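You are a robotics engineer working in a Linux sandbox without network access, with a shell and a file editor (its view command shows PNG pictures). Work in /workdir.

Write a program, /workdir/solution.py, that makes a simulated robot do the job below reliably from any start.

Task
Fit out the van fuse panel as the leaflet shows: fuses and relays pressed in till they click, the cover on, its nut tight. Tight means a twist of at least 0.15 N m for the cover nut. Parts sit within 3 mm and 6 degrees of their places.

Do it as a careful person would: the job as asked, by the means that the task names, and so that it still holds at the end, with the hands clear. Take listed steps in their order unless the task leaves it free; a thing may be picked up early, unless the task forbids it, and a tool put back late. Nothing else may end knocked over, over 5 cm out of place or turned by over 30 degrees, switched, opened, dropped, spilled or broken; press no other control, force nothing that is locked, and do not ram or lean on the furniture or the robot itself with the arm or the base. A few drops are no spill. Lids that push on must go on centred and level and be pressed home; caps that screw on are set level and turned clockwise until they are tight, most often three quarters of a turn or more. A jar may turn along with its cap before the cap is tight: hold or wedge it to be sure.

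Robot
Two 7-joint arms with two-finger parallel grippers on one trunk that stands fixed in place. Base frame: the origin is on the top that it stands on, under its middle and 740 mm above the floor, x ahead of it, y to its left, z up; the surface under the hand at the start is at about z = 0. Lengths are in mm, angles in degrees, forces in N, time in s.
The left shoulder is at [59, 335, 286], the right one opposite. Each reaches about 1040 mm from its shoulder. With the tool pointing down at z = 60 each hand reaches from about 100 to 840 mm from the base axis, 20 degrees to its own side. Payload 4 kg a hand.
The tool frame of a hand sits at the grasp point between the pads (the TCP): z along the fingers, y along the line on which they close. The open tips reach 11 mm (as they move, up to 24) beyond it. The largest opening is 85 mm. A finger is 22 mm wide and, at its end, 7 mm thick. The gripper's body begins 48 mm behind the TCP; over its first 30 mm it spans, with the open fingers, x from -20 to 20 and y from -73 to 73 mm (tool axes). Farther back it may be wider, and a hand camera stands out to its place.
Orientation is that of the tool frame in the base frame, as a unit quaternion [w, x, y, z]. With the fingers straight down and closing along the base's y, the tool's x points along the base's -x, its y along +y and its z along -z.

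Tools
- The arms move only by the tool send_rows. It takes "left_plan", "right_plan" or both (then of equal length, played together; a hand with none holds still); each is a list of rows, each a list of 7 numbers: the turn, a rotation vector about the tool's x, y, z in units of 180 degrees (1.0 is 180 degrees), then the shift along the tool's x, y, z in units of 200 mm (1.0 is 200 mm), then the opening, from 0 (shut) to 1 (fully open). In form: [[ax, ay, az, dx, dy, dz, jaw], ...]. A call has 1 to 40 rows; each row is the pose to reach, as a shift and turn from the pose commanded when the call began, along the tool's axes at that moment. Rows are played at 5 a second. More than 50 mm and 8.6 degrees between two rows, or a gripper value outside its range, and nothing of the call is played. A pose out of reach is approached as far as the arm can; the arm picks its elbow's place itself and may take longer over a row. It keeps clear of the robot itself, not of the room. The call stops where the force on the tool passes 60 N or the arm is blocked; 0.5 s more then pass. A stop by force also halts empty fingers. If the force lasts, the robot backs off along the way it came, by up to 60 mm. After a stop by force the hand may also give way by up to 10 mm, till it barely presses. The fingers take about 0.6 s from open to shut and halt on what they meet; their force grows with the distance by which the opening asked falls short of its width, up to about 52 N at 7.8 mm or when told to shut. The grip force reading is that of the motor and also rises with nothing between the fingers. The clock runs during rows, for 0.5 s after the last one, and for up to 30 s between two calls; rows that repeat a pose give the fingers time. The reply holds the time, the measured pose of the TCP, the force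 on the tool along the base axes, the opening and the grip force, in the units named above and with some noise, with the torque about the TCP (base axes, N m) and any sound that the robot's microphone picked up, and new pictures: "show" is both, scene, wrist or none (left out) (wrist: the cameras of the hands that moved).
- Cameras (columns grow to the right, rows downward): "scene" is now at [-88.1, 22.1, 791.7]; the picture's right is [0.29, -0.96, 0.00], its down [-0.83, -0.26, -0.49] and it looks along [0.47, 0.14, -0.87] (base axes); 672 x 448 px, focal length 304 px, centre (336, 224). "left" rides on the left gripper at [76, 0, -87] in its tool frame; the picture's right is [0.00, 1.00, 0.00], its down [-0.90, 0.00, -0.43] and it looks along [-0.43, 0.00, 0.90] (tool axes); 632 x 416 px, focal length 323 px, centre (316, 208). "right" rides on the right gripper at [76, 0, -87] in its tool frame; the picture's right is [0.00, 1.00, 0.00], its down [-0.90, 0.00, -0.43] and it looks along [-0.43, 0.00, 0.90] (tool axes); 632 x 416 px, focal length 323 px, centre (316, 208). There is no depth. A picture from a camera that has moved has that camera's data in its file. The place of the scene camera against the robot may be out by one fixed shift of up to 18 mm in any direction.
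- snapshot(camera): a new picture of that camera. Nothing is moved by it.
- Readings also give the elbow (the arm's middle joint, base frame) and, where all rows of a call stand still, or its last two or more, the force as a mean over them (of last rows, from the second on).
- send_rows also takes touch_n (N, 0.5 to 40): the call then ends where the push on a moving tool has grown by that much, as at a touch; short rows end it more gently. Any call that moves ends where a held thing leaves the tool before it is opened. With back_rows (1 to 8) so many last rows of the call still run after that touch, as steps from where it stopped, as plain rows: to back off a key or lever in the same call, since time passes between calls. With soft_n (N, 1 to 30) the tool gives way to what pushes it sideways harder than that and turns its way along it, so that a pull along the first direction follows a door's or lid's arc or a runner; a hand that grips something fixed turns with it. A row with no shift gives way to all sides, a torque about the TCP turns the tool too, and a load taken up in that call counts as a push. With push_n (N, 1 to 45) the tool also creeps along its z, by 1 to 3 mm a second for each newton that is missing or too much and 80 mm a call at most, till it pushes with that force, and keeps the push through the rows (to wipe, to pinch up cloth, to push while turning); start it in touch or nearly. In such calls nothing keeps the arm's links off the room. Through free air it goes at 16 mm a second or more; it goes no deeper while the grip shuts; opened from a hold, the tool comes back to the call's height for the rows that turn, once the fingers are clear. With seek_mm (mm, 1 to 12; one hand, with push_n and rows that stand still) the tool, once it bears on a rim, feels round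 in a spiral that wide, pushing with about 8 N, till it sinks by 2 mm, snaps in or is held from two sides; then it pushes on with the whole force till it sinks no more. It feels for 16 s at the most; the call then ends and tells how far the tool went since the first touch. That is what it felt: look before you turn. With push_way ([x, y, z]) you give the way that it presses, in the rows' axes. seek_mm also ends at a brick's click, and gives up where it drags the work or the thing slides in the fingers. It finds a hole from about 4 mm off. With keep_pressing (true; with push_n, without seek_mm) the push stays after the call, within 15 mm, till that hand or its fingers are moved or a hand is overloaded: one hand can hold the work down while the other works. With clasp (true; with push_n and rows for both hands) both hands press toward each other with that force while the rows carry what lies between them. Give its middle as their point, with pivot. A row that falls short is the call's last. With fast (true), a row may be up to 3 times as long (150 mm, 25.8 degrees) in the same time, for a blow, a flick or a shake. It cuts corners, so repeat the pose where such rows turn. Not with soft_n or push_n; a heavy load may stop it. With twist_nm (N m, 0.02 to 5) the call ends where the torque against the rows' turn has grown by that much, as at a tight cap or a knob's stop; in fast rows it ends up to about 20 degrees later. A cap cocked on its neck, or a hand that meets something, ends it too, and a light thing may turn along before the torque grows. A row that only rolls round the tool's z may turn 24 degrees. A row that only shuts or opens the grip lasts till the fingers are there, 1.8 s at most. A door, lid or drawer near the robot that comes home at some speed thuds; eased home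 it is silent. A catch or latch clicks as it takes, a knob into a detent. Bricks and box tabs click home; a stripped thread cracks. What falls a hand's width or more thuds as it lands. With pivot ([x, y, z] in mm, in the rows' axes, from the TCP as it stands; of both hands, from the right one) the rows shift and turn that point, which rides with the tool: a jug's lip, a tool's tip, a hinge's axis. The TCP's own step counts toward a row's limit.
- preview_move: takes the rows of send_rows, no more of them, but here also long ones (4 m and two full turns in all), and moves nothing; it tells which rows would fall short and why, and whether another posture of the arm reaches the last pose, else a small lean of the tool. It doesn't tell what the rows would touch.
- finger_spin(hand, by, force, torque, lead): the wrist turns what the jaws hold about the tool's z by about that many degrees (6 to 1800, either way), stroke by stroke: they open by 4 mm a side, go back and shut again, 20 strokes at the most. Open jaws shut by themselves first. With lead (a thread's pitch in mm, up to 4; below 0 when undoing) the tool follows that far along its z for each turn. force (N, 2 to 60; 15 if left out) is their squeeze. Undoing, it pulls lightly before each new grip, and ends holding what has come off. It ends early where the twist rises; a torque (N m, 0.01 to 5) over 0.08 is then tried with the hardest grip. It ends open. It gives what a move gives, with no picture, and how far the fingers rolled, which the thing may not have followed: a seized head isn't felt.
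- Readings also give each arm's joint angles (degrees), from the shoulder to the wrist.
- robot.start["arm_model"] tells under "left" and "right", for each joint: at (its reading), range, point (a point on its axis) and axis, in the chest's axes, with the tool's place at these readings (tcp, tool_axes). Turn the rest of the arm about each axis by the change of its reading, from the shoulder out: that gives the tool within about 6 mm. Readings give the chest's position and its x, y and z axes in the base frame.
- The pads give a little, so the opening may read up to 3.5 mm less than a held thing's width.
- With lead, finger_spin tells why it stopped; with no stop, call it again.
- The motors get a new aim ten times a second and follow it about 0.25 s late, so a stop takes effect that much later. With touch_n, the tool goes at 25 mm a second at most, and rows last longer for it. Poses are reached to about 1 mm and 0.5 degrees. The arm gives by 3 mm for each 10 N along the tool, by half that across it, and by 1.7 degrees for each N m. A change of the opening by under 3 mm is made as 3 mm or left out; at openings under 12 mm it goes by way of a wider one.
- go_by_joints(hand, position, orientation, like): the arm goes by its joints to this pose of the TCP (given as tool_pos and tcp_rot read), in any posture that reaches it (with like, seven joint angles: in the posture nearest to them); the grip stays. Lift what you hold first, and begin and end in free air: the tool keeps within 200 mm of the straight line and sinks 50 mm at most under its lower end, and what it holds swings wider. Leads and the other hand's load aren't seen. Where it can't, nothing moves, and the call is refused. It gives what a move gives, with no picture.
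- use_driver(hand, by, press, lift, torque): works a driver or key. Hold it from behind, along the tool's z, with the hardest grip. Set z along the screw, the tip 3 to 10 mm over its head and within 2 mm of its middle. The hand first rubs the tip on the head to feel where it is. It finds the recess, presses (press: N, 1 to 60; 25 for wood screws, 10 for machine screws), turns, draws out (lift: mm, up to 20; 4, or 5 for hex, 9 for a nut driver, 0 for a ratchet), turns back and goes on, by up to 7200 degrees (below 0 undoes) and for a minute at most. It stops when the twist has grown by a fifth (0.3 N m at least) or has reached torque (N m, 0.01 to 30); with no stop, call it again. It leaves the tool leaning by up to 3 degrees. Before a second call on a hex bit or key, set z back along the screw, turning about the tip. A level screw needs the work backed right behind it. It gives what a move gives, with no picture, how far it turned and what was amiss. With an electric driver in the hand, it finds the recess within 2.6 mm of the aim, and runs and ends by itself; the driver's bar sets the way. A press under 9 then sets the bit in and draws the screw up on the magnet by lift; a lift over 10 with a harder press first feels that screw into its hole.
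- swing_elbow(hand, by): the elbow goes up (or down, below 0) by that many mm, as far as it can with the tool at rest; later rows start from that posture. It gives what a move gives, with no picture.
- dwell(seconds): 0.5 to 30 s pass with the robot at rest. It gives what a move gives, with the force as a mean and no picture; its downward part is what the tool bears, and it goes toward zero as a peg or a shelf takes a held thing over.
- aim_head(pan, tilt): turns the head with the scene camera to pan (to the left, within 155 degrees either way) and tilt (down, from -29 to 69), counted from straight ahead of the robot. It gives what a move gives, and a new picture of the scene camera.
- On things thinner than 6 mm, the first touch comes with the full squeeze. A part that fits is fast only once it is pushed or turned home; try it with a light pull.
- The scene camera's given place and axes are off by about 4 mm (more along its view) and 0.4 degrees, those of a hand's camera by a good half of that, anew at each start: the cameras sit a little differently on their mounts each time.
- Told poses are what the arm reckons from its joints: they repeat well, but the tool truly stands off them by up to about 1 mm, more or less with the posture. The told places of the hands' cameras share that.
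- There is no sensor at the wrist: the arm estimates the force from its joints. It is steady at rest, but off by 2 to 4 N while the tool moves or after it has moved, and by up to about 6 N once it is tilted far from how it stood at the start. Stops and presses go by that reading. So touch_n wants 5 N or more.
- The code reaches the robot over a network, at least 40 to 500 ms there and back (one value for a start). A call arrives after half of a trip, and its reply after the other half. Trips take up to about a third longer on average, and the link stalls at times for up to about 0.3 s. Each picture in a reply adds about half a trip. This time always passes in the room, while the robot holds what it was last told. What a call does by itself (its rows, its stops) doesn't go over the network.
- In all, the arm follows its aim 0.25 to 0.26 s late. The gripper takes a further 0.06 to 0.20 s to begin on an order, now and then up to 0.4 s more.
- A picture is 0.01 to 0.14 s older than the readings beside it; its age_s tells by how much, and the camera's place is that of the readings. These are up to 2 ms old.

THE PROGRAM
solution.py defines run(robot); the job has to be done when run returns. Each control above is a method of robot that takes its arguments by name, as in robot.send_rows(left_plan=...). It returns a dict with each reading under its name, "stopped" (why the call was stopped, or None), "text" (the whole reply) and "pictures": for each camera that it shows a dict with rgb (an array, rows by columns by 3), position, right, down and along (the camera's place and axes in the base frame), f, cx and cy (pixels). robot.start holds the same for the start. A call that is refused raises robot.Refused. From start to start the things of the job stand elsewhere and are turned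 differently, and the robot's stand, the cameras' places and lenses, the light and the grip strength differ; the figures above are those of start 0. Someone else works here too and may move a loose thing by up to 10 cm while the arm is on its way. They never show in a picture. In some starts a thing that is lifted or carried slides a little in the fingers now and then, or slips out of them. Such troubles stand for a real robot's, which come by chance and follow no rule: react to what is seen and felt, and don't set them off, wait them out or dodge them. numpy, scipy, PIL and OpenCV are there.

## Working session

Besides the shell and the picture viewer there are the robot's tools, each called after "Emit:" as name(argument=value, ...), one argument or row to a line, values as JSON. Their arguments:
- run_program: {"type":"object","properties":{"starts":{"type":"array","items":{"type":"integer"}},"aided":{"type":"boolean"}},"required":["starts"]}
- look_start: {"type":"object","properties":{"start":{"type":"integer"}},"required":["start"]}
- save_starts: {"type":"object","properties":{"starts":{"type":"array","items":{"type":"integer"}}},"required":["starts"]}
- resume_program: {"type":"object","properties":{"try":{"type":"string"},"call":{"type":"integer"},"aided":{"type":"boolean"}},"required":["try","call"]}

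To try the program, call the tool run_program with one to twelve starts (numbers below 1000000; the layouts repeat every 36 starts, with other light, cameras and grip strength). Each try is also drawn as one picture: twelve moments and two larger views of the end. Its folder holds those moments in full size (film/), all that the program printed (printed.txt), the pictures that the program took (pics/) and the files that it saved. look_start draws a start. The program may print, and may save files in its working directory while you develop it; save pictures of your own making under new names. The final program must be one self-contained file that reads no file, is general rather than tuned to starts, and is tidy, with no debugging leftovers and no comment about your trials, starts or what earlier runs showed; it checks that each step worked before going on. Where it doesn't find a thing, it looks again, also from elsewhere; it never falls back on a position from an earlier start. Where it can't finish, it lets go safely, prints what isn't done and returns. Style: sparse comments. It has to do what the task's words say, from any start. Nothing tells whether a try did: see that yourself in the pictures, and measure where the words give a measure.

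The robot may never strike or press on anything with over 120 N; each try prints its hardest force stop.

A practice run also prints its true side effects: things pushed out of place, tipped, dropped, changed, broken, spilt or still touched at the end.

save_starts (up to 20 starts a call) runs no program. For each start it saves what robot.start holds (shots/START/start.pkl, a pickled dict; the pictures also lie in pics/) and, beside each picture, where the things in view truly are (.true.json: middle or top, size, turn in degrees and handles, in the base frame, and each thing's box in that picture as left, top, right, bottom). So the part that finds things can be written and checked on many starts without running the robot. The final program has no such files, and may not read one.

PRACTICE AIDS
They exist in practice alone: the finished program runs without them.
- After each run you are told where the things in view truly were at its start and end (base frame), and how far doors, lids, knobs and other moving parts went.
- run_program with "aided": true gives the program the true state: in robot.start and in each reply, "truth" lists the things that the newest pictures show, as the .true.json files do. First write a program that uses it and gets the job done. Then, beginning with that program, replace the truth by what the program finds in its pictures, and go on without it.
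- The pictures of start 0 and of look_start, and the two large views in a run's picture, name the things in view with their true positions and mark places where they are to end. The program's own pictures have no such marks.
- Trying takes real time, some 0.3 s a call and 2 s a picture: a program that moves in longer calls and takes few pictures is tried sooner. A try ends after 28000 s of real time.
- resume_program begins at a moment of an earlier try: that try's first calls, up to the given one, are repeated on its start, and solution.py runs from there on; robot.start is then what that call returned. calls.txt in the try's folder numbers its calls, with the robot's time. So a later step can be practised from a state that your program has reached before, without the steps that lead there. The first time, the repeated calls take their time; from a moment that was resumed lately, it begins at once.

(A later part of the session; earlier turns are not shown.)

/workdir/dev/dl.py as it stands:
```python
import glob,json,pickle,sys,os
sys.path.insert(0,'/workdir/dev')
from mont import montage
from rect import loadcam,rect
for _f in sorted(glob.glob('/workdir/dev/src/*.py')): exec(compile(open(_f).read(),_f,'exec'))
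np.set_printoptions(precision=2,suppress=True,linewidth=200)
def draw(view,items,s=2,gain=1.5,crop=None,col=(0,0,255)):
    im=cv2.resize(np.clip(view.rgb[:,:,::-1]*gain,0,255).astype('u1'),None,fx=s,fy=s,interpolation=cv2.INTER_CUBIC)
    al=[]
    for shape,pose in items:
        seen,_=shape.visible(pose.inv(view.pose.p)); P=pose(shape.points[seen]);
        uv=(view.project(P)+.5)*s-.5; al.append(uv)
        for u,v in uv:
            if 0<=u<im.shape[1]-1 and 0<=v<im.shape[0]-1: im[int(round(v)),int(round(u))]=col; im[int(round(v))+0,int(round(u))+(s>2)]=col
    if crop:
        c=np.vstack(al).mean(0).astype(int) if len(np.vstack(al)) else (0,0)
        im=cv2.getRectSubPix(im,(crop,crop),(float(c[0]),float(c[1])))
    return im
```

```bash
cd /workdir/dev; cat src/50_drive.py src/60_scene.py
```

```text
class Driver:
    """The robot's calls, with a record of where the arms are, what stands round them and what was heard."""

    def __init__(self, robot):
        self.robot, self.rng = robot, np.random.default_rng(0)
        self.arms = [Arm(robot.start, name) for name in HANDS]
        self.free, self.head = self.arms, Lens()
        self.things, self.walls, self.back, self.snapped = [], [], None, False

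    def other(self, arm):
        return self.arms[1 - self.arms.index(arm)]

    def room(self, without=None):
        skipped = [without] + [arm.held for arm in self.arms]
        blocks = [block for thing in self.things if thing not in skipped for block in thing.blocks()]
        feet = [arm.foot for arm in self.arms]
        blocks += [(Pose(ball[:3]), np.zeros(3), ball[3]) for arm in self.arms if arm not in self.free for ball in arm.balls(arm.q)[0]]
        return Room(TRUNK + feet + self.walls + blocks, self.back, [foot[0].p[:2] for foot in feet])

    def call(self, control, **arguments):
        try:
            reply = getattr(self.robot, control)(**arguments)
        except self.robot.Refused as refusal:
            raise Failed(f"{control} was refused: {refusal}") from None
        if "left_tool_pos" in reply:
            for arm in self.arms:
                arm.read(reply)
        self.snapped |= bool(re.search("heard:.*(snap|click)", reply["text"]))
        return reply

    def view(self, picture, arm=None):
        view, grow = View(picture, arm.lens if arm else self.head), 2 if arm else 12
        view.arm = arm
        posts = TRUNK[:2] + TRUNK[3:] + [a.foot for a in self.arms]
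        view.screens = [(pose, [Box(-half, half)], radius) for pose, half, radius in posts]
        view.screens += [(a.pose, hand_boxes(a.width), grow) for a in self.arms if a is not arm]
        view.balls = np.vstack([a.balls(a.q)[0, :ARM_END if a is arm else WRIST_END] for a in self.arms]) + (0, 0, 0, grow)
        if arm:
            view.tool = Pose(arm.pose.p, view.told.R @ MOUNT.R.T)
            view.told = view.tool * MOUNT
            view.screens.append((view.tool, hand_boxes(arm.width)[:10], 1))
        view.mask()
        return view

    def look(self, arm=None):
        camera = arm.name if arm else "scene"
        return self.view(self.call("snapshot", camera=camera)["pictures"][camera], arm)

    def look_round(self, pan):
        return self.view(self.call("aim_head", pan=pan, tilt=60)["pictures"]["scene"])

    def move(self, arm, *poses, jaw=None, step=25, hold=1, **options):
        """Go straight through the poses; the jaw takes its new opening from the first row on."""
        if jaw is not None:
            arm.jaw = float(np.clip(jaw, 0, FULL_OPEN))
        origin, way = arm.aim, []
        poses = [origin, *(poses or [origin])]
        step = max(step, sum(a.apart(b)[0] for a, b in itertools.pairwise(poses)) / 25)
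        for a, b in itertools.pairwise(poses):
            far, angle = a.apart(b)
            change = np.r_[b.p - a.p, Pose(R=b.R @ a.R.T).rotvec]
            count = int(max(1, np.ceil(far / step), np.ceil(angle / 6)))
            way += [a.nudged(change * k / count) for k in range(1, count + 1)]
        local = [origin.inv * pose for pose in way + way[-1:] * hold]
        rows = [[*(pose.rotvec / np.pi).tolist(), *(pose.p / 200).tolist(), arm.jaw / FULL_OPEN] for pose in local]
        reply = self.call("send_rows", **{arm.name + "_plan": rows}, **options)
        far, angle = arm.pose.apart(way[-1])
        if reply["stopped"]:
            arm.aim = arm.pose
        elif "push_n" in options:
            arm.aim = arm.pose.back(GIVE * arm.force @ arm.pose.R[:, 2])
        else:
            arm.aim = arm.pose if (far > 1.8 or angle > 2) and norm(arm.force) < 6 else way[-1]
        return reply

    def push(self, arm, newtons, *poses, **options):
        """Press straight down."""
        self.move(arm, *poses, push_n=newtons, push_way=(-Z @ arm.aim.R).tolist(), **options)

    def swing(self, arm, q, target=None):
        """Go by the joints to a posture, in legs that keep near the straight line; tells whether nothing was in the way."""
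        legs = [q]
        while legs:
            leg = legs[-1]
            p = arm.chain.tools(np.linspace(arm.q, leg, 15))[0]
            line = p[-1] - p[0]
            stray = norm(p - p[0] - np.clip((p - p[0]) @ line / max(line @ line, 1), 0, 1)[:, None] * line).max()
            pose = target if target is not None and len(legs) == 1 else arm.chain.tool(leg)
            x, y, z, w = Rotation.from_matrix(pose.R).as_quat().tolist()
            try:
                if stray > 120 or p[:, 2].min() < min(p[0, 2], p[-1, 2]) - 25:
                    raise Failed("the way is crooked")
                reply = self.call("go_by_joints", hand=arm.name, position=pose.p.tolist(), orientation=[w, x, y, z],
                                  like=leg.tolist())
            except Failed:
                if np.abs(leg - arm.q).max() < 10:
                    raise
                legs.append((arm.q + leg) / 2)
                continue
            arm.aim = arm.pose if reply["stopped"] or arm.pose.apart(pose)[0] > 5 else pose
            if "left the tool" in (reply["stopped"] or ""):
                raise Failed(f"something fell from the {arm.name} hand")
            if arm.aim is not pose or "leant" in reply["text"]:
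                return False
            if norm(np.diff(arm.balls([arm.q, legs.pop()]), axis=0)).max() > 50:
                raise Failed(f"the {arm.name} arm took another posture")
        return True

    def route(self, arm, q, margin=20, wary=True):
        room, load, other = self.room(), arm.load(), self.other(arm)
        other = other.balls(other.q, load=other.load())[0]

        def gaps(Q):
            balls = arm.balls(Q, load=load)
            gap = np.minimum(room.clearance(balls), ball_gap(balls[:, 2:], other)) - margin
            bump = norm(balls[:, None, :WRIST_END, :3] - arm.bumps).min((1, 2), initial=1e3) - BUMP
            return np.column_stack([gap, bump] + wary * [room.leeway(balls).min(1)])

        return find_path(arm, q, gaps, self.rng)

    def follow(self, arm, path, target=None):
        """Go along the waypoints, step by step where something may hang in the way; after a bump, back off and note it."""
        room, stops = self.room(), [arm.q]
        for a, b in itertools.pairwise(path):
            Q = np.linspace(a, b, int(3 * np.abs(a - b).sum()) + 2)
            balls = arm.balls(Q)
            steps = np.cumsum((norm(np.diff(balls, axis=0)) * (room.leeway(balls[1:]) < 0)).max(1)) // 9
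            stops += [*Q[1:-1][np.diff(steps) > 0], b]
        arm.trail += path[:-1]
        for k in range(1, len(stops)):
            if not self.swing(arm, stops[k], target if k == len(stops) - 1 else None):
                before, aimed, touching = arm.balls([stops[k - 1], stops[k], arm.q])[:, :WRIST_END]
                ahead = unit(-arm.force if norm(arm.force) > 6 else (aimed - before)[:, :3])
                suspect = (room.leeway(touching) < 0) & (norm(aimed - before) > 2)
                arm.bumps = np.r_[arm.bumps, [np.where(suspect[:, None], touching[:, :3] + BUMP * ahead, np.inf)]]
                for q in stops[:k][:-5:-1]:
                    self.swing(arm, q)
                raise Failed(f"something is in the {arm.name} arm's way")


SMALL = {"relay": (RELAY, "grey"), "red fuse": (FUSE, "red"), "orange fuse": (FUSE, "orange"), "blue fuse": (FUSE, "blue"),
         "green fuse": (FUSE, "green"), "yellow fuse": (FUSE, "yellow"), "nut": (NUT, "yellow")}
# Model, and the paint and height at which its middle shows.
LARGE = {"panel": (PANEL, "dark", BLOCK_TOP), "leaflet": (LEAFLET, "paper", 190), "fuse holder": (FUSE_HOLDER, "light", 16),
         "relay holder": (RELAY_HOLDER, "light", 16), "cover": (COVER, "clear", 36)}
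CELL = 20
CELLS = grid(np.arange(-500, 1101, CELL), np.arange(-1100, 1101, CELL), [0.0])
CELL_ROWS = len(np.unique(CELLS[:, 0]))
QUARTER_TURNS = Rotation.create_group("O").as_matrix()


def on_flat(mm, degrees):
    return freedoms((X, Y), (Z,), mm, degrees)


def any_way(mm, degrees):
    return freedoms((X, Y, Z), (X, Y, Z), mm, degrees)


def find_table(views):
    """Points on the table top."""
    votes = sum(sample(view.paint("table", 1), view.project(CELLS)) * view.sees(CELLS) for view in views)
    patches, count = ndimage.label(ndimage.binary_opening(votes.reshape(CELL_ROWS, -1) > 0.5, np.ones((3, 3))))
    large = np.flatnonzero(np.bincount(patches.ravel())[1:] > 40) + 1
    return CELLS[np.isin(patches.ravel(), large), :2]


def find_large(views, name, cells):
    model, paint, height = LARGE[name]
    spots = cells + height * Z
    shown = sum(sample(view.paint(paint, 1), view.project(spots)) * view.sees(spots) for view in views) > 0.1
    if not shown.any():
        return None
    seeds = cells[shown][::1 + shown.sum() // 160]
    if model is LEAFLET:
        coarse = cells[~(cells % (2 * CELL)).any(1)]
        seeds = coarse[norm(coarse[:, None] - seeds).min(1) < 150]
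    turns = np.array(model.rests[0])
    p, R = np.repeat(seeds, len(turns), 0), np.tile(turns, (len(seeds), 1, 1))
    views = [view for view in views if view.sees(spots[shown]).any()]
    votes = sum(view.agreement(model.coat, None, p, R)[0] for view in views)
    fits = []
    for _ in range(4):
        best = votes.argmax()
        fits.append(climb(views, model.coat, None, Pose(p[best], R[best]), on_flat(25, 6)))
        votes[(norm(p - p[best]) < 60) & (R[:, :, 0] @ R[best, :, 0] > 0.7)] = -np.inf
    pose, votes, area = climb(views, model.coat, None, max(fits, key=lambda fit: fit[1])[0], on_flat(8, 2))
    shown = np.any([view.sees(pose(model.coat.points[model.coat.own])) for view in views], 0).mean()
    thing = Thing(name, model, pose, max(view.clarity(model, pose) for view in views), (shown > 0.5) * votes / max(area, 1))
    if model not in (PANEL, LEAFLET):
        trim(views, thing)
    return thing


def trim(views, thing):
    """Put a slab onto its edges in the close pictures, first its sides and then its ends, if they show well."""
    outline, views = thing.model.outline, [view for view in views if view.clarity(thing.model, thing.pose) > 0.3]
    if views:
        pose = snap(views, outline, thing.pose, on_flat(2, 0.7))[0]
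        shifts = np.outer(np.arange(-60, 60, 0.7), pose.R[:, 0])
        scores = np.mean([view.trace(outline, pose, shifts) for view in views], 0) - 0.002 * norm(shifts)
        pose, share = snap(views, outline, pose.shifted(shifts[scores.argmax()]), on_flat(1, 0.5))
        if share > 0.6:
            thing.pose, thing.sure = pose, True


def find_resting(view, name, uv):
    """The best pose for a small part that shows at uv and rests on the table, and its merit."""
    model, colour = SMALL[name]
    starts = []
    for turns, odds in zip(model.rests, (1, 0.8, 0.8, 0.8) if view.scale(view.on_plane(uv, 0)) > 0.6 else (1,)):
        heights = model.corners @ turns[0][2]
        z = -heights.min()
        spots = [view.on_plane(uv, z + rise) * (1, 1, 0) + z * Z for rise in (0, heights.max())]
        p, R = np.repeat(spots, len(turns), 0), np.tile(turns, (2, 1, 1))
        votes = view.agreement(model.coat, colour, p, R)[0]
        for _ in range(2 if odds == 1 else 1):
            best = votes.argmax()
            starts.append((votes[best], odds, Pose(p[best], R[best])))
            votes[np.einsum("nij,ij->n", R, R[best]) > 2.3] = -np.inf
    least, fits = 0.7 * max(start[0] for start in starts), []
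    for votes, odds, pose in starts:
        if votes >= least or odds == 1:
            pose, votes, area = climb([view], model.coat, colour, pose, on_flat(3, 9), 6)
            share = 0.6
            if view.scale(pose.p) > 0.7:
                pose, share = snap([view], model.outline, pose, on_flat(1.5, 4))
            thing = Thing(name, model, pose, view.clarity(model, pose), share * (votes > 0.3 * area))
            thing.sure = thing.sharp > 0.6 and share > 0.66
            fits.append((thing, votes * odds * (0.3 + share)))
    return max(fits, key=lambda fit: fit[1])


def find_lying(views, name, point):
    """The pose, however it is turned, in which a small part near the point explains the pictures best."""
    model, colour = SMALL[name]
    spots = grid(*[np.arange(-40, 41, 4)] * 2, np.arange(4, 70, 4)) + point * (1, 1, 0)
    shown = np.mean([sample(view.paint(colour, 4 * view.scale(point)), view.project(spots)) for view in views], 0)
    seeds = spots[np.argsort(0.006 * norm(spots - point) - shown)[:60]]
    p, R = np.tile(seeds, (50, 1)), Rotation.random(3000, random_state=0).as_matrix()
    fits = []
    for _ in range(2):
        votes = sum(view.agreement(model.coat, colour, p, R)[0] for view in views)
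        for _ in range(7):
            best = votes.argmax()
            pose, score, area = climb(views, model.coat, colour, Pose(p[best], R[best]), any_way(3, 9))
            pose, share = snap(views, model.outline, pose, any_way(1.5, 4))
            fits.append((score * (0.2 + share), pose, share * (score > 0.3 * area)))
            votes[np.einsum("nij,ij->n", R, R[best]) > 2.5] = -np.inf
        _, pose, share = max(fits, key=lambda fit: fit[0])
        p, R = np.tile(pose.p, (24, 1)), pose.R @ QUARTER_TURNS
    return Thing(name, model, pose, max(view.clarity(model, pose) for view in views), share)


def find_held(view, model, grip):
    """The grip by which a thing lies in the hand: the one reckoned, unless the picture shows that it slid or swung."""
    reckoned, closing, fits = view.tool * grip, view.tool.R[:, 1], []
    shifts = np.outer(np.linspace(-10, 10, 51), unit(np.cross(closing, reckoned.p - view.pose.p)))
    view.open[:] = 1
    for angle in (0, *range(4, 41, 2), *range(-4, -41, -2)):
        pose = reckoned.nudged(np.r_[0, 0, 0, np.radians(angle) * closing])
        scores = view.trace(model.outline, pose, shifts) - 0.012 * norm(shifts) - 0.003 * abs(angle) - 0.06 * bool(angle)
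        fits.append((scores.max(), pose.shifted(shifts[scores.argmax()])))
    score, pose = max(fits, key=lambda fit: fit[0])
    return view.tool.inv * pose if score > 0.45 and max(pose.apart(reckoned)) > 2.2 else grip


def blobs(view, paint, height):
    """Where patches of a paint, of about a small part's size, show: in the picture and at that height."""
    _, _, stats, middles = cv2.connectedComponentsWithStats(np.uint8(view.paint(paint) > 0))
    points = view.on_plane(middles, height)
    areas = stats[:, 4] / view.scale(points) ** 2
    good = (areas > (200 if paint == "light" else 110)) & (areas < 2600) & (stats[:, 4] > 9)
    return list(zip(middles[good], points[good]))


class Scene(Driver):
    """Finds the things and keeps track of them.

    `seen` is how sharply each cell of the table has been seen. `guesses` are names and places where a part may lie
    oddly, `refuted` those where a close look showed none.
    """

    def __init__(self, robot):
        super().__init__(robot)
        self.table, self.cells, self.seen, self.guesses, self.refuted = None, None, None, [], []

    def named(self, name):
        """The things of that name that are not yet fitted, the surest first."""
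        return sorted((t for t in self.things if t.name == name and not t.fitted), key=lambda t: -t.sharp * t.fit)

    @property
    def panel(self):
        return self.named("panel")[0]

    def loose(self, thing):
        return not thing.fitted and all(arm.held is not thing for arm in self.arms)

    def screens(self, names, grow):
        """What hides the table: the things of these names, and all that are held or fitted."""
        return [thing.screen(grow) for thing in self.things if thing.name in names or not self.loose(thing)]

    def plausible(self, name, point):
        return self.inset(point) > 0 and all(n != name or norm((p - point)[:2]) > 25 for n, p in self.refuted)

    def inset(self, points):
        """How far inside the table's edge the points are."""
        inward = unit((np.roll(self.table, -1, 0) - self.table)[:, ::-1] * (-1, 1))
        return ((np.asarray(points)[..., None, :2] - self.table) * inward).sum(-1).min(-1)

    def lay_out(self, views, known=()):
        """Find the table, which also takes in the arms' feet and the known points."""
        for view in views:
            view.mask()
        feet = [arm.foot[0].p[:2] + 70 * BALL[:, :2] for arm in self.arms]
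        self.table = cv2.convexHull(np.vstack([*feet, *known, find_table(views)]).astype(np.float32))[:, 0]
        self.cells = CELLS[self.inset(CELLS) > 0]
        self.seen = np.zeros(len(self.cells))

    def fence(self):
        """Mark the table's edge behind the panel and wall the other sides, to keep the arms out of what is beyond."""
        panel = self.panel.pose
        corners = panel.inv(np.pad(self.table, ((0, 0), (0, 1))))
        self.back = panel * Pose(corners[:, 1].max() * Y)
        self.walls = [(panel * Pose(((corners @ way).max() + 270) * way), (1200, 1200, 420) - 1100 * np.abs(way), 0)
                      for way in (X, -X, -Y)]
        # A hand that stands out there might be caught in something: it stays at rest.
        self.free = [arm for arm in self.arms if self.back.inv(arm.pose.p)[1] < 50] or self.arms

    def chart(self, views, names, least=0.38):
        """Find these large things afresh."""
        for name in names:
            for view in views:
                view.mask(self.screens(list(LARGE)[:list(LARGE).index(name)], 6))
            found = find_large(views, name, self.cells)
            if not found or found.fit < least:
                continue
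            if name == "cover" and not found.sure:
                known = [norm(cover.pose.p - found.pose.p) for cover in self.named(name)]
                if found.fit < 0.65 or min(known, default=0) > 150:
                    self.guesses.append((name, found.pose.p))
                    continue
            self.things = [thing for thing in self.things if thing.name != name] + [found]

    def calibrate(self, views):
        """Fit the panel and the cameras' mounts together to the panel's edges; tells whether that worked."""
        near, far = [view for view in views if view.arm], [view for view in views if not view.arm]
        if not near:
            return False
        for view in views:
            view.mask()
        panel = climb(near, PANEL.coat, None, self.panel.pose, on_flat(10, 2))[0]
        panel = snap(near, PANEL.outline, panel, on_flat(4, 1), (8, 6, 4, 3))[0]
        self.head.shift += panel.p - climb(far, PANEL.coat, None, panel, freedoms((X, Y), (), 10, 0))[0].p
        lenses = [self.head] + [arm.lens for arm in self.arms]

        def place(x):
            steps = dict(zip(lenses, x[6:].reshape(3, 6)))
            return [(view.pose * Pose().nudged(steps[view.lens])).inv * panel.nudged(x[:6]) for view in views]

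        spread = [3, 3, 0.3, 0.001, 0.001, 0.02, 6, 6, 10, 0.007, 0.007, 0.007] + [3, 3, 5, 0.006, 0.006, 0.006] * 2
        x, share = align([(PANEL.outline, view) for view in views], place, spread, (10, 8, 6, 4, 3, 2, 2))
        if share < 0.3:
            return False
        self.panel.pose = panel.nudged(x[:6])
        for lens, step in zip(lenses, x[6:].reshape(3, 6)):
            lens.fix = lens.fix * Pose().nudged(step)
        return True

    def notice(self, view):
        """Bring what is known up to date with a picture."""
        for thing in self.things:
            thing.sure = False
        self.notice_large(view)
        loose = [thing for thing in self.things if thing.name in SMALL and self.loose(thing)]
        self.things = [thing for thing in self.things if thing not in loose]
        view.mask(self.screens(LARGE, 3))
        shown = view.sees(self.cells + 5 * Z)
        known = [thing for thing in loose if not self.gone(view, thing)]
        found = self.spot(view, self.screens(LARGE, 3) + [thing.screen(3) for thing in known if thing.studied])
        room = self.room()
        for thing in found:
            thing.sure &= room.gap(thing.pose(thing.model.corners)).min() > 8  # else it may lean on something
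        kept = []
        for thing in sorted(found + known, key=lambda thing: -min(thing.sharp, 0.7) - thing.studied):
            if all(norm(thing.pose.p - k.pose.p) > 14 + 16 * (thing.name == k.name and (k in found) != (thing in found))
                   for k in kept):
                kept.append(thing)
        self.guess(view, kept)
        shown |= view.sees(self.cells + 20 * Z) & (room.gap(self.cells + 6 * Z) < 0)
        self.seen = np.maximum(self.seen, view.scale(self.cells) * shown)
        self.things += kept

    def notice_large(self, view):
        self.chart([view], [name for name in list(LARGE)[1:4] if not self.named(name)], 0.55)
        view.mask(self.screens(("panel", "leaflet"), 3))
        for holder in self.named("fuse holder") + self.named("relay holder"):
            trim([view], holder)
        if all(self.loose(thing) for thing in self.things if thing.name == "cover"):
            view.mask(self.screens(list(LARGE)[:4], 3))
            for cover in self.named("cover"):
                top = cover.pose(COVER.coat.points[COVER.coat.own & (COVER.coat.normals[:, 2] > 0)])
                if view.scale(cover.pose.p) > 0.6 and (sample(view.paint("bare"), view.project(top)) > 0).mean() > 0.6:
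                    self.things.remove(cover)
            self.chart([view], ["cover"], 0.55)

    @staticmethod
    def gone(view, thing):
        votes, area = view.agreement(thing.model.coat, SMALL[thing.name][1], thing.pose.p[None], thing.pose.R[None])
        return view.clarity(thing.model, thing.pose) >= min(0.9 * thing.sharp, 0.7) and votes < 0.1 * area

    def spot(self, view, screens):
        """The small parts that a picture shows on the table."""
        found = []
        view.mask(screens)
        for paint in ("light", "red", "orange", "blue", "green", "yellow"):
            names = [name for name, (_, colour) in SMALL.items() if colour == paint.replace("light", "grey")]
            for _ in range(2):
                things = [max((find_resting(view, name, uv) for name in names), key=lambda fit: fit[1])[0]
                          for uv, point in blobs(view, paint, 10) if self.inset(point) > 0]
                things = [t for t in things if t.fit and t.sharp > 0.08 and (t.sure or self.plausible(t.name, t.pose.p))]
                if not things:
                    break
                found += things
                view.mask(screens + [thing.screen(1.5) for thing in found])
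        return found

    def guess(self, view, known):
        """Note the patches of colour that nothing known accounts for."""
        screens = self.screens(("leaflet",), 4) + [thing.screen(4) for thing in known]
        screens += [(holder.pose, [SPARE_FUSE], 8) for holder in self.named("fuse holder")]
        view.mask(screens + [(self.panel.pose, [LABEL], 4)] + self.screens(list(LARGE)[2:], 4))
        self.guesses += [("relay", point) for _, point in blobs(view, "light", 25)]
        view.mask(screens)
        self.guesses += [(name, point) for name, (model, colour) in SMALL.items()
                         for _, point in blobs(view, "yellow" if model is RELAY else colour, 20)]

    def measure(self, views, name, point):
        """Fit a thing of that name near the point to several pictures; gives it in a list, if it is there."""
        if name == "cover":
            self.chart(views, [name])
            return [cover for cover in self.named(name) if norm(cover.pose.p - point) < 150]
        for view in views:
            view.mask(self.screens((), 1))
        thing = find_lying(views, name, point)
        if thing.fit < 0.55:
            return []
        self.things = [thing] + [t for t in self.things if t.name not in SMALL or not self.loose(t)
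                                 or norm(t.pose.p - thing.pose.p) > (25 if t.name == name else 10)]
        return [thing]

    def panel_in(self, view):
        """The panel's pose as this picture shows it."""
        view.mask([thing.screen(2) for thing in self.things if thing.name != "panel"])
        pose, share = snap([view], PANEL.outline, self.panel.pose, on_flat(1, 0.2))
        return pose if share > 0.3 else self.panel.pose
```

```bash
cd /workdir/dev; cat src/70_reach.py; cat exp/common.py exp/d1.py mk.sh p.py ed.py
```

```text
Stroke = collections.namedtuple("Stroke", "cost arm start end q_start q_end index")


def hand_gap(room, pose, opening, back):
    """Clearance of the fingers and the palm while they go from the pose by the vector `back`."""
    points = pose(hand_skin(round(opening)))
    return min(room.gap(points + np.linspace(0, 1, 5)[:, None, None] * back, 10).min(), points[:, 2].min() + 1.5)


class Mover(Scene):
    """Chooses postures, keeps the arms out of each other's way and takes the cameras where they are needed."""

    def __init__(self, robot):
        super().__init__(robot)
        self.attempt, self.misses = (None, np.zeros(7)), []

    def strokes(self, arm, pairs, opening, load=None, without=None):
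        """The ways in which the arm can make these straight moves, the cheapest first."""
        Q, index = arm.chain.postures([start for start, _ in pairs]) if pairs and arm in self.free else ((), ())
        if not len(Q):
            return []
        room = self.room(without)
        balls = arm.balls(Q, opening, load)
        gap, leeway = room.clearance(balls), room.leeway(balls).min(1)
        Q, index, gap, leeway = (a[gap > 4] for a in (Q, index, gap, leeway))
        if not len(Q):
            return []
        p, R = np.array([end.p for _, end in pairs])[index], np.array([end.R for _, end in pairs])[index]
        ends, good = arm.chain.settle(Q, p, R, 4)
        balls = arm.balls(ends)[:, :WRIST_END]
        gap, leeway = np.minimum(gap + 10, room.clearance(balls)), np.minimum(leeway, room.leeway(balls).min(1))
        slack = np.minimum(arm.chain.slack(Q), arm.chain.slack(ends))
        good &= (gap > 5) & (np.abs(ends - Q).max(1) < 40)
        swing = np.abs(Q - arm.q) * (1, 1, 1, 1, 0.7, 0.7, 0.5)
        cost = 0.15 * swing.max(1) + 0.05 * swing.sum(1) + 3 * np.maximum(0, 15 - slack) + 1.5 * np.maximum(0, 30 - gap)
        cost += 30 * (Q[:, 1] < 0)  # with the shoulder turned over, the way to other postures is long
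        cost += 3 * np.maximum(0, 14 - np.minimum(np.abs(Q[:, 5]), np.abs(ends[:, 5])))  # a straight wrist is singular
        cost += (leeway < 0) * (30 - leeway)
        for missed, q in self.misses:
            cost += 50 * (missed is arm) * np.exp(-(norm(Q - q) / 40) ** 2)
        return [Stroke(cost[k], arm, *pairs[index[k]], Q[k], ends[k], index[k]) for k in np.argsort(cost) if good[k]]

    def goto(self, stroke, sight=()):
        """Take the arm to the stroke's start, the other arm first out of the way if need be."""
        arm, other = stroke.arm, self.other(stroke.arm)
        needed = np.vstack([*arm.balls([stroke.q_start, stroke.q_end], load=arm.load()), *sight])
        crowded = ball_gap(needed, other.balls(other.q, load=other.load())[0]) < 25
        path = not crowded and self.route(arm, stroke.q_start)
        if not path:
            self.park(other, np.vstack([needed, *arm.balls(np.linspace(arm.q, stroke.q_start, 6))]))
        self.travel(stroke, path)

    def travel(self, stroke, path=None):
        self.attempt = stroke.arm, stroke.q_start
        for margin, wary in ((20, True), (9, True), (9, False)):
            path = path or self.route(stroke.arm, stroke.q_start, margin, wary)
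        if not path:
            raise Failed(f"no way for the {stroke.arm.name} arm")
        self.follow(stroke.arm, path, stroke.start)

    def park(self, arm, avoid):
        """Take an arm to a high place, if possible on its own side, well away from these balls."""
        if arm not in self.free:
            return
        places = grid((-150, 100, 300, 450, 600), (0, 150, 300, 450, 650), (260, 400), range(0, 360, 90))
        side = np.sign(arm.chain.points[0, 1])
        Q, index = arm.chain.postures([Pose((x, side * y, z), turn(Z, yaw) @ DOWN) for x, y, z, yaw in places], (-40, 0, 40))
        room, balls = self.room(), arm.balls(Q, load=arm.load())
        gap, leeway, apart = room.clearance(balls), room.leeway(balls).min(1), ball_gap(balls[:, 3:], avoid)
        cost = 0.1 * np.abs(Q - arm.q).sum(1) + 30 * (Q[:, 1] < 0) + 3 * np.maximum(0, 14 - np.abs(Q[:, 5]))
        cost += np.maximum(0, (50, 10, 90, 300) - np.c_[gap, leeway, apart, places[index, 1]]) @ (5, 3, 3, 0.15)
        for wary, k in itertools.product((True, False), np.argsort(cost)[:12:3]):
            path = gap[k] > 20 and self.route(arm, Q[k], wary=wary)
            if path:
                return self.follow(arm, path)
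        raise Failed(f"the {arm.name} arm can't get out of the way")

    def look_at(self, point, distance, wanted, unlike=(), arms=None):
        """A hand's picture of the point, with as many as may be of the wanted points in it, unlike some earlier ones."""
        room, poses, costs, sights = self.room(), [], [], []
        leans = [np.eye(3)] + [turn(Y, a) for a in (-40, -18, 18, 36)] + [turn(X, a) for a in (-30, 30)]
        for yaw, lean in itertools.product(range(0, 360, 30), leans):
            R = turn(Z, yaw) @ DOWN @ lean @ MOUNT.R
            way = R @ unit((0, -0.18, 1))
            camera = Pose(point - distance * way, R)
            sight = point - np.arange(40, distance - 30, 15)[:, None] * way
            alike = max([way @ unit(point - view.pose.p) for view in unlike], default=0)
            if alike < 0.92 and all(R[:, 0] @ view.pose.R[:, 0] < 0.3 for view in unlike) and room.gap(sight).min() > 8:
                local = camera.inv(wanted)
                slopes = local[:, :2] / np.maximum(local[:, 2:], 1)
                shown = (np.abs(slopes[:, 0]) < 0.9) & (np.abs(slopes[:, 1] + 0.2) < 0.4) & (norm(local) < 1.5 * distance)
                poses.append(camera * MOUNT.inv)
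                costs.append(60 * (1 + way[2]) - 60 * shown.mean())
                sights.append(np.column_stack([sight, np.full(len(sight), 10)]))
        options = [stroke for arm in arms or self.arms for stroke in self.strokes(arm, list(zip(poses, poses)), arm.width)]
        for stroke in sorted(options, key=lambda s: s.cost + costs[s.index]):
            if ball_gap(stroke.arm.balls(stroke.q_start)[0, :ARM_END], sights[stroke.index]) > 0:
                self.goto(stroke, [sights[stroke.index]])
                return self.look(stroke.arm)
        raise Failed("no hand can look there")

    def look_over(self, point, distances, wanted, earlier=(), arms=None):
        """Pictures of the point from several sides, as far as they can be had."""
        views = list(earlier)
        for distance in distances:
            try:
                views.append(self.look_at(point, distance, wanted, views, arms))
            except Failed:
                self.misses.append(self.attempt)
        return views

    def survey(self):
        """Find the table and the large things, calibrate the cameras on the panel, and note the parts in view."""
        pictures = self.robot.start["pictures"]
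        views = [self.view(pictures["scene"])] + [self.view(pictures[arm.name], arm) for arm in self.arms]
        for attempt in range(4):
            if attempt > 1:
                self.stand_aside()
            views += [self.look_round(pan) for pan in (-50, 50, 0) if attempt]
            self.lay_out(views)
            self.chart(views, LARGE)
            if not self.named("panel") or not (self.named("leaflet") or attempt):
                continue
            self.fence()
            for arm in self.free:
                views += self.look_over(self.panel.pose(BLOCK_TOP * Z), (270, 220, 220), self.panel.pose(PANEL.corners), (), [arm])
            views.append(self.look())
            if self.calibrate(views):
                self.lay_out(views)
                self.fence()
                self.chart(views, list(LARGE)[1:])
                for view in views:
                    self.notice(view)
                return
        raise Stuck("the panel isn't found")

    def stand_aside(self):
        for arm in self.arms:
            with contextlib.suppress(Failed):
                self.park(arm, np.array([(250, 0, 200, 250)]))

    def scan(self):
        """Take the arms aside and look over the whole table with the head."""
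        self.stand_aside()
        views = [self.look_round(pan) for pan in (-60, 60, 0)]
        self.lay_out(views, [self.table])
        for view in views:
            self.notice(view)

    def study(self, name, point):
        """Measure what lies at the point, from several sides if need be, or learn that it isn't a thing of that name."""
        def here(other, place):
            return other == name and norm((place - point)[:2]) < 35

        self.things = [thing for thing in self.things if thing.fitted or not here(thing.name, thing.pose.p)]
        self.guesses = [guess for guess in self.guesses if not here(*guess)]
        distance = 300 if name == "cover" else 190
        views = self.look_over(point, [distance], [point])
        for view in views:
            self.notice(view)
        found = [thing for thing in self.named(name) if here(name, thing.pose.p)]
        if not any(thing.sure for thing in found) and (found or any(here(*guess) for guess in self.guesses)):
            views = self.look_over(point, [distance] * 2, [point], views)
            self.things = [thing for thing in self.things if thing not in found]
            found = self.measure(views, name, point)
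        for thing in found:
            thing.studied = True
        self.refuted.append((name, point))

    def find(self, name, near):
        """Make sure that a thing of that name is known; the search begins near the given point."""
        scans = []
        for count in range(70):
            guesses = [point for guessed, point in self.guesses if guessed == name and self.plausible(name, point)]
            if self.named(name):
                return
            if guesses and (scans or count < 3):
                self.study(name, min(guesses, key=lambda point: norm(point - near)))
                continue
            if not scans or count > scans[-1] + 25 or self.seen.min() > 0.65:
                self.refuted = [] if scans else self.refuted
                scans.append(count)
                self.scan()
                continue
            want = np.maximum(0.65 - self.seen, 0) + 6 * np.maximum(0.25 - self.seen, 0)
            want *= (self.room().gap(self.cells + 70 * Z) > 0) / (1 + (norm(self.cells - near) / 350) ** 2)
            best = (want ** 0.5 * (np.exp(-(cdist(self.cells, self.cells) / 90) ** 2) @ want)).argmax()
            around = norm(self.cells - self.cells[best])
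            for view in self.look_over(self.cells[best], [320], self.cells[(around < 300) & (want >= 0.2 * want[best])]):
                self.notice(view)
            self.seen[around < 45] = 1
        raise Stuck(f"the {name} isn't found")

    def gauge(self, arm):
        """Check that the hand still holds its thing, and how; gives the picture."""
        view = self.look(arm)
        self.keep(arm)
        if arm.held.model is not COVER:
            arm.grip = find_held(view, arm.held.model, arm.grip)
            arm.held.pose = arm.pose * arm.grip
        return view

    @staticmethod
    def keep(arm):
        if not arm.holds():
            raise Failed(f"the {arm.held.name} has slipped")

import pickle
np.set_printoptions(precision=2, suppress=True, linewidth=200)
def true_thing(t):
    n=t["name"]; c=np.array(t["centre"]); d=turn(Z,t["yaw"])@X
    if "holder" in n:
        m=FUSE_HOLDER if "fuse" in n else RELAY_HOLDER
        return Thing(n,m,flat(c[0],c[1],t["yaw"]),9,1)
    if n=="fuse cover": return Thing("cover",COVER,flat(c[0],c[1],t["yaw"],c[2]-18),9,1)
    if n=="cover nut": return Thing("nut",NUT,flat(c[0],c[1],0,c[2]),9,1)
    if n=="leaflet": return Thing(n,LEAFLET,flat(c[0],c[1],t["yaw"]),9,1)
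    m=RELAY if "relay" in n else FUSE; n="relay" if "relay" in n else n
    mid=m.boxes[1].half[2]
    if t["tilt"]<45: return Thing(n,m,flat(c[0],c[1],t["yaw"],c[2]+mid),9,1)
    p=c-d*mid; p[2]=m.body.half[0]
    return Thing(n,m,frame(p,-d,np.cross(-d,Z)),9,1)
def rep(D,arm,tag,r=None):
    print(tag,arm.name,'pos',arm.pose.p,'off',arm.aim.inv(arm.pose.p),'F',arm.force,'w',arm.width, (r or {}).get(arm.name+'_finger_force'),'t',(r or {}).get('clock'),(r or {}).get('stopped'))
    if r: 
        extra=[l for l in r['text'].split('\n') if not any(l.startswith(k) for k in('left_','right_','clock','chest','head pan','picture'))]
        if extra: print('   ',' | '.join(extra)[:600])
def tr(D,arm,n):
    r=D.call('snapshot',camera=arm.name)
    for t in r.get('truth',[]):
        if n in t['name'] and 'holder' not in t['name']: print('   ',t['name'],t['centre'],t['yaw'],t['tilt'],arm.pose.p)

import time as _time
_Fitter=Fitter
def _yawerr(a,b,sym): return (yaw_of(a)-yaw_of(b)+sym/2)%sym-sym/2
class Fitter(_Fitter):
    clock=0; ncall=0; truth=[]
    def call(self,control,**a):
        try: r=super().call(control,**a)
        except Failed as e:
            self.say('REFUSED',e,{k:np.round(v,1) for k,v in a.items() if k in('like','position')},[x.q for x in self.arms]); raise
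        self.clock=r.get('clock',self.clock); self.ncall+=1
        if r.get('truth') is not None and r.get('pictures'): self.truth=r['truth']
        extra=[l for l in r.get('text','').split('\n') if 'joints allow' not in l and not any(l.startswith(k) for k in('left_','right_','clock','chest','head pan','picture')) and l.strip()]
        if r.get('stopped') or (extra and control!='snapshot') or 'push_n' in a:
            h=a.get('hand') or ('left' if 'left_plan' in a else 'right'); arm=self.arms[HANDS.index(h)]
            self.say('   .',control,h,{k:v for k,v in a.items() if k.endswith(('_n','_mm'))},'p',arm.pose.p,'F',arm.force,'w',arm.width,'|',' | '.join(extra).replace('the force on the tool changed by as much as was asked; the commanded pose now lies on the row\'s line, as far along as the tool got','touch')[:300])
        return r
    def say(self,*a): print(f'[{self.ncall} {self.clock:.0f}s]',*a)
    def err(self,t):
        T=[true_thing(x) for x in self.truth if x['name']!='brown fuse']
        T=[x for x in T if x.name==t.name]
        if not T: return 'no truth'
        x=min(T,key=lambda x:norm(x.pose.p-t.pose.p))
        ax=2 if t.model in(FUSE,RELAY) and abs(x.pose.R[2,2])<0.7 else 0
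        return f'd {t.pose.p-x.pose.p} yaw {_yawerr(t.pose.R[:,ax],x.pose.R[:,ax],360 if ax==2 else 180):.1f}'
    def listing(self):
        for t in self.things:
            if not t.fitted: self.say('      ',t.name,t.pose.p,f'up {t.pose.R[2].round(1)} sharp {t.sharp:.2f} fit {t.fit:.2f}',self.err(t))
    def survey(self):
        self.truth=self.robot.start.get('truth',[])
        t=_time.process_time(); super().survey(); self.truth=self.robot.start.get('truth',[])
        self.say('survey cpu',_time.process_time()-t,'panel',self.panel.pose.p,yaw_of(self.panel.pose.R[:,0]))
        for l in [self.head]+[a.lens for a in self.arms]: self.say('   fix',l.fix.p,np.degrees(l.fix.rotvec))
        self.listing()
    def fit(self,name,slot):
        self.say('=== FIT',name,slot); super().fit(name,slot)
    def grasp(self,plan,thing):
        self.say('grasp',thing.name,plan.arm.name,f'cost {plan.cost:.0f} tilt {np.degrees(np.arccos(-plan.end.R[2,2].clip(-1,1))):.0f} open {plan.index:.0f} sharp {thing.sharp:.2f} fit {thing.fit:.2f} up {thing.pose.R[2].round(1)}',thing.pose.p,self.err(thing))
        super().grasp(plan,thing); self.say('   width',plan.arm.width)
    def gauge(self,a):
        g=a.grip; v=super().gauge(a); h=a.grip; t=a.held
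        T=[x for x in self.truth if x['name']=={'relay':'plug-in relay','nut':'cover nut','cover':'fuse cover'}.get(t.name,t.name)]
        c=(a.pose*g)((t.model.corners.min(0)+t.model.corners.max(0))/2)
        d=T and min(((np.array(x['centre'])-c)@a.pose.R for x in T),key=norm)
        if h is not g or (T and norm(d)>2.2): self.say('gauge',a.name,*(('SLID',h.p-g.p,np.degrees(Pose(R=h.R@g.R.T).rotvec)) if h is not g else ()),'w',a.width,'| true shift',d,'down',-Z@a.pose.R)
        return v
    def study(self,name,point):
        self.say('STUDY',name,point); super().study(name,point)
        for t in self.named(name): self.say('      ',t.name,t.pose.p,f'up {t.pose.R[2].round(2)} sharp {t.sharp:.2f} fit {t.fit:.2f} studied {t.studied}',self.err(t))
    def press(self,arm,thing): self.say('PRESS'); return super().press(arm,thing)
    def scan(self): self.say('SCAN'); super().scan(); self.listing()
    def panel_in(self,view):
        p=super().panel_in(view); d=self.panel.pose.inv*p
        self.say('panel_in',d.p,np.degrees(d.rotvec[2]).round(2)); return p
    def hand_over(self,giver,grips):
        self.say('hand_over',giver.name); super().hand_over(giver,grips); self.say('   width',self.other(giver).width)
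    def insert(self,stroke,seek):
        self.say('insert',stroke.arm.name); super().insert(stroke,seek); self.say('   done')
    def put_down(self,arm): self.say('PUT_DOWN',arm.name); super().put_down(arm)
    def lose(self,arm): self.say('LOSE',arm.name); super().lose(arm); self.listing()
    def park(self,arm,avoid): self.say('park',arm.name); super().park(arm,avoid)
    def look_at(self,point,*a,**k): self.say('look_at',np.array(point)); return super().look_at(point,*a,**k)
    def tighten(self,nut): self.say('tighten'); super().tighten(nut)
    def swing(self,arm,q,target=None):
        q0=arm.q; ok=super().swing(arm,q,target)
        if not ok: self.say('BUMP',arm.name,'from',q0,'to',q,'at',arm.q,arm.pose.apart(target or arm.chain.tool(q)),self.back and self.panel.pose.inv(arm.balls(arm.q)[0,[8,14,18],:3]).round().tolist())
        return ok
    records=[]
    def view(self,picture,arm=None):
        v=super().view(picture,arm)
        pic=dict(picture); pic['rgb']=cv2.imencode('.png',np.ascontiguousarray(picture['rgb']))[1]
        P=lambda p:None if p is None else (p.p,p.R)
        import sys; f=sys._getframe(1); stack=[]
        while f and len(stack)<6: stack.append(f.f_code.co_name); f=f.f_back
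        self.records.append(dict(n=self.ncall,pic=pic,arm=arm and arm.name,stack=stack,truth=self.truth,slot=getattr(self,'slot',None),
            shift=self.head.shift.copy(),fixes=[P(l.fix) for l in [self.head]+[a.lens for a in self.arms]],
            arms=[dict(q=a.q,pose=P(a.pose),width=a.width,grip=P(a.grip),held=a.held and self.things.index(a.held)) for a in self.arms],
            things=[dict(name=t.name,pose=P(t.pose),sharp=t.sharp,fit=t.fit,fitted=t.fitted,studied=t.studied) for t in self.things],table=self.table))
        return v
_run=run
def run(robot):
    try: _run(robot)
    finally: pickle.dump(Fitter.records,open('records.pkl','wb'))
#!/bin/bash
# mk.sh exp  -> solution.py = src + common + exp
cd /workdir; cat dev/src/[1-8]*.py dev/exp/common.py dev/exp/$1.py > solution.py
import sys,re,glob
f=glob.glob(f'/workdir/runs/{sys.argv[1]}*/printed.txt')[0]
last=None; out=[]
for l in open(f):
    l=l.rstrip(); m=re.search(r'\| hardest press of base, trunk or arm so far: (\d+) N',l)
    new=m and m.group(1)!=last
    if m: last=m.group(1)
    l=re.sub(r'\| hardest press of base, trunk or arm so far: \d+ N ?','',l); l=re.sub(r'\| stops so far: \d+(, the hardest at \d+ N)? ?','',l)
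    l=l.replace(' (the readings are from after the stop); the commanded pose is now the measured one','')
    if new: l+=f' <<<PRESS {last}'
    if '   . ' in l and not new and '|' not in l and 'push_n' not in l: continue
    if len(sys.argv)>2 and re.search(sys.argv[2],l): continue
    print(l[:210])
def sub(f,a,b):
    f='/workdir/dev/src/'+{'10':'10_base','20':'20_see','30':'30_models','40':'40_room','50':'50_drive','60':'60_scene','70':'70_reach','80':'80_job'}[str(f)]+'.py'
    s=open(f).read(); assert s.count(a)==1,(f,a,s.count(a)); open(f,'w').write(s.replace(a,b))
def between(f,a,b,new):
    f='/workdir/dev/src/'+{'10':'10_base','20':'20_see','30':'30_models','40':'40_room','50':'50_drive','60':'60_scene','70':'70_reach','80':'80_job'}[str(f)]+'.py'
    s=open(f).read(); assert s.count(a)==1,(f,a,s.count(a)); i=s.index(a); j=s.index(b,i+1) if b else len(s); open(f,'w').write(s[:i]+new+s[j:])
```

```bash
cd /workdir/dev; cat mock.py data.py; ls ../runs/032_start5* | head -30
```

```text
from data import *
import time,traceback
class MockRobot:
    class Refused(Exception): pass
    def __init__(self,s):
        self.start,_,A=load(s); self.truth=[true_thing(t) for t in A if t['name']!='brown fuse']
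        self.ch={h:Chain(self.start,h) for h in HANDS}
        self.q={h:np.array(self.start[h+'_joint angles'],float) for h in HANDS}
        self.pose={h:self.ch[h].tool(self.q[h]) for h in HANDS}
        self.w={h:85.2 for h in HANDS}; self.t=0; self.n=0; self.pics=0; self.F=None; self.log=[]; self.worst=99; self.spins=0; self.exposed=0; self.deep=(0,)
    def reply(self,text='',stopped=None):
        r={'text':text,'stopped':stopped,'clock':self.t}; self.n+=1
        for h in HANDS:
            x,y,z,w=Rotation.from_matrix(self.pose[h].R).as_quat()
            r.update({h+'_tool_pos':self.pose[h].p,h+'_tcp_rot':[w,x,y,z],h+'_joint angles':self.q[h].copy(),h+'_width':self.w[h],h+'_wrist_force':[0,0,0]})
        return r
    def send_rows(self,left_plan=None,right_plan=None,**o):
        h='left' if left_plan else 'right'; rows=left_plan or right_plan; P=self.pose[h]
        assert len(rows)<=40,len(rows)
        for r in rows:
            T=P*Pose(np.array(r[3:6])*200,Rotation.from_rotvec(np.array(r[:3])*np.pi).as_matrix())
            Q,ok=self.ch[h].settle([self.q[h]],T.p,T.R)
            if not ok[0]:
                if self.ch[h].slack(Q)[0]<-3 or self.ch[h].tool(Q[0]).apart(T)[0]>2: self.log.append(f'SHORT {h} slack {self.ch[h].slack(Q)[0]:.0f}'); break
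            self.q[h]=Q[0]; self.pose[h]=T
        self.t+=len(rows)*0.2+0.5
        jaw=rows[-1][6]*85.2; arm=self.F.arms[HANDS.index(h)]
        near=[t for t in self.F.things if t.model in FITS and norm(t.pose(t.model.body.middle)-self.pose[h]((0,0,20)))<(60 if t.model is COVER else 24) and not (t.fitted and t.model is not NUT)]
        self.w[h]=jaw
        if arm.held: self.w[h]=max(jaw,span(arm.held.model,arm.grip))
        elif near: 
            t=min(near,key=lambda t:norm(t.pose.p-self.pose[h]((0,0,20)))); self.w[h]=max(jaw,span(t.model,self.pose[h].inv*t.pose))
        return self.reply('heard: snap' if 'push_n' in o else '')
    def go_by_joints(self,hand,position,orientation,like):
        w,*v=orientation; T=Pose(position,Rotation.from_quat([*v,w]).as_matrix())
        self.t+=1+np.abs(like-self.q[hand]).max()/50
        arm=self.F.arms[HANDS.index(hand)]; b=arm.balls(like)[0]; lee=self.F.room().leeway(b)
        if lee.min()<0:
            self.exposed+=1
            if lee.min()<self.deep[0]: self.deep=(round(lee.min()),hand[0],int(lee.argmin()),self.F.panel.pose.inv(b[lee.argmin(),:3]).round(),self.n)
            if VERB: builtins.print(hand,round(lee.min()),lee.argmin(),self.F.panel.pose.inv(b[lee.argmin(),:3]).round(),self.F.panel.pose.inv(b[[8,14,18],:3]).round().tolist())
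        self.q[hand]=np.array(like); self.pose[hand]=T
        return self.reply()
    def finger_spin(self,hand,**k):
        self.spins+=1; self.w[hand]=36; return self.reply(stopped='twist' if self.spins>2 else None)
class Mock(Fitter):
    def look(self,arm=None):
        self.robot.pics+=1
        class V: pass
        v=V(); v.arm=arm; return v
    def notice(self,view):
        for t in self.things: t.sure=True
    def gauge(self,arm): self.keep(arm); return self.look(arm)
    def panel_in(self,view): return self.panel.pose
    def survey(self):
        V=[self.view(self.robot.start['pictures'][c],a) for c,a in zip(('scene','left','right'),[None]+self.arms)]
        self.lay_out(V); self.chart(V,LARGE); self.seen[:]=1
        T=self.robot.truth; names={t.name for t in T}
        P=self.panel; yaw=round(yaw_of(P.pose.R[:,0])/45)*45; P.pose=flat(*P.pose.p[:2],yaw)
        for t in T:
            if t.name in('fuse holder','relay holder'): P.pose=t.pose*Pose(R=np.eye(3)) ; P.pose=flat(*t.pose.p[:2],yaw)*Pose((350 if 'fuse' in t.name else -260,35,0))
        self.things=[P]+T
        if 'leaflet' not in names: self.chart(V,['leaflet'])
        for n,x in (('fuse holder',-350),('relay holder',260)):
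            if n not in names: self.things.append(Thing(n,LARGE[n][0],P.pose*Pose((x,-35,0)),9,1))
        self.fence()
        for arm in self.free: self.look_at(self.panel.pose((0, 0, BLOCK_TOP)), 270, self.panel.pose(PANEL.corners), (), [arm])
    def find(self,name,near):
        if not self.named(name): raise Stuck('hidden')
    def grasp(self,plan,thing):
        self.robot.log.append(f'{plan.arm.name[0].upper()}{plan.cost:.0f}/t{np.degrees(np.arccos(-plan.end.R[2,2].clip(-1,1))):.0f}/w{plan.index-span(thing.model,plan.end.inv*thing.pose):.0f}'); super().grasp(plan,thing)
    def put_down(self,arm): self.robot.log.append('PUT'); super().put_down(arm)
    def park(self,arm,avoid): self.robot.log.append('p'); super().park(arm,avoid)
    def plan_meeting(self,g,grips):
        s=super().plan_meeting(g,grips); self.robot.log.append(f'm{(s.end*g.grip).p[2]:.0f}'); return s
    def plan_turning(self,nut):
        s=super().plan_turning(nut); self.robot.log.append(f'sweep{s.index}'); return s
    def feel(self,arm,point):
        return super().feel(arm,point)
    def insert(self,stroke,seek): self.robot.log.append(f'i{stroke.arm.name[0].upper()}{stroke.cost:.0f}/t{np.degrees(np.arccos(-stroke.end.R[2,2].clip(-1,1))):.0f}'); super().insert(stroke,seek)
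def print(*a):
    if R: R.log.append('<'+' '.join(map(str,a))+'>')
import builtins,data,dl
dl.print=print
R=None; VERB=len(sys.argv)>2
if __name__=='__main__':
  for s in eval(sys.argv[1]):
    R=MockRobot(s); F=Mock(R); R.F=F; t0=time.time()
    try:
        F.survey()
        for step in STEPS:
            R.log.append('| '+step[0][:3])
            try: F.fit(*step)
            except Stuck as e:
                R.log.append(f'STUCK({e})')
                for a in F.arms:
                    if a.held: F.things.remove(a.held); a.held=None
        F.secure(); F.retire()
    except Exception as e: R.log.append('EXC '+traceback.format_exc()[-700:])
    builtins.print(s,f'cpu {time.time()-t0:.0f}s sim {R.t:.0f}s calls {R.n} pics {R.pics} exposed {R.exposed} deep {R.deep}',' '.join(R.log)[:1500],flush=True)
from dl import *
exec(open('/workdir/dev/exp/common.py').read())
def load(s):
    st=pickle.load(open(f'/workdir/shots/{s}/start.pkl','rb'))
    T={c:json.load(open(f'/workdir/shots/{s}/pics/000_{c}.true.json'))['things'] for c in ('scene','left','right')}
    allt={}
    for c in T:
        for t in T[c]: allt[(t['name'],tuple(t['centre']))]=t
    return st,T,list(allt.values())
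def panel_guess(things):
    h=[t for t in things if t['name']=='fuse holder']; r=[t for t in things if t['name']=='relay holder']
    return h,r
class Rob:
    class Refused(Exception): pass
def setup(s,cls=None):
    S,T,A=load(s); r=Rob(); r.start=S; D=(cls or Scene)(r)
    V=[D.view(S['pictures'][c],a) for c,a in zip(('scene','left','right'),[None]+D.arms)]
    return D,V,[true_thing(t) for t in A]
def yawerr(a,b,sym): return (yaw_of(a)-yaw_of(b)+sym/2)%sym-sym/2
def boxes(im,v,things,col,s=1):
    for t in things:
        bs=t.model.boxes
        if t.model is LEAFLET: segs=[(np.array((x,y,0.)),np.array((x,38,265.))) for x in(-210,210) for y in(-96,96)]+[(np.array((-210,y,z)),np.array((210,y,z))) for y,z in((96,0.),(-96,0.),(38,265.))]
        else: segs=[e[:2] for b in (bs if t.model in(FUSE,RELAY) else [t.model.body]) for e in b.edges()]
        for a,b in segs:
            P=t.pose(np.array([a,b]))
            if v.pose.inv(P)[:,2].min()<20: continue
            uv=((v.project(P)+.5)*s-.5)*16
            cv2.line(im,*[tuple(int(c) for c in np.clip(u,-99999,99999)) for u in uv],col,1,cv2.LINE_AA,4)
    return im
def pic(v,s=1): return cv2.resize(np.clip(v.colour[:,:,::-1]*110,0,255).astype('u1'),None,fx=s,fy=s,interpolation=cv2.INTER_CUBIC)
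MODELS={**{k:v[0] for k,v in SMALL.items()},**{k:v[0] for k,v in LARGE.items()}}
class Replay:
    def __init__(self,run,cls=None):
        d=glob.glob(f'/workdir/runs/{run}*')[0]; self.s=int(d.split('start')[-1]); self.rec=pickle.load(open(d+'/records.pkl','rb'))
        r=Rob(); r.start=load(self.s%36)[0]; self.D=(cls or Fitter)(r)
    def at(self,i,fixes=None):
        r=self.rec[i]; D=self.D; D.things=[]
        for t in r['things']:
            x=Thing(t['name'],MODELS[t['name']],Pose(*t['pose']),t['sharp'],t['fit']); x.fitted=t['fitted']; x.studied=t.get('studied',False); D.things.append(x)
        for l,f in zip([D.head]+[a.lens for a in D.arms],fixes or r['fixes']): l.fix=Pose(*f)
        D.head.shift=r.get('shift',np.zeros(3))
        for a,s in zip(D.arms,r['arms']):
            a.q,a.pose,a.width=s['q'],Pose(*s['pose']),s['width']; a.aim=a.pose; a.held=None if s['held'] is None else D.things[s['held']]; a.grip=s['grip'] and Pose(*s['grip'])
        if r['table'] is not None and D.cells is None and i>5:
            D.table=r['table']; D.cells=CELLS[D.inset(CELLS)>0]; D.seen=np.zeros(len(D.cells))
        D.slot=r['slot']; pic=dict(r['pic']); pic['rgb']=cv2.imdecode(pic['rgb'],1)
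        v=D.view(pic,r['arm'] and D.arms[HANDS.index(r['arm'])]); v.truth=r['truth']; v.n=r['n']; v.raw=Pose(pic['position'],v.told.R); return v
calls.txt
film
film.png
pics
printed.txt
records.pkl
solution.py
```

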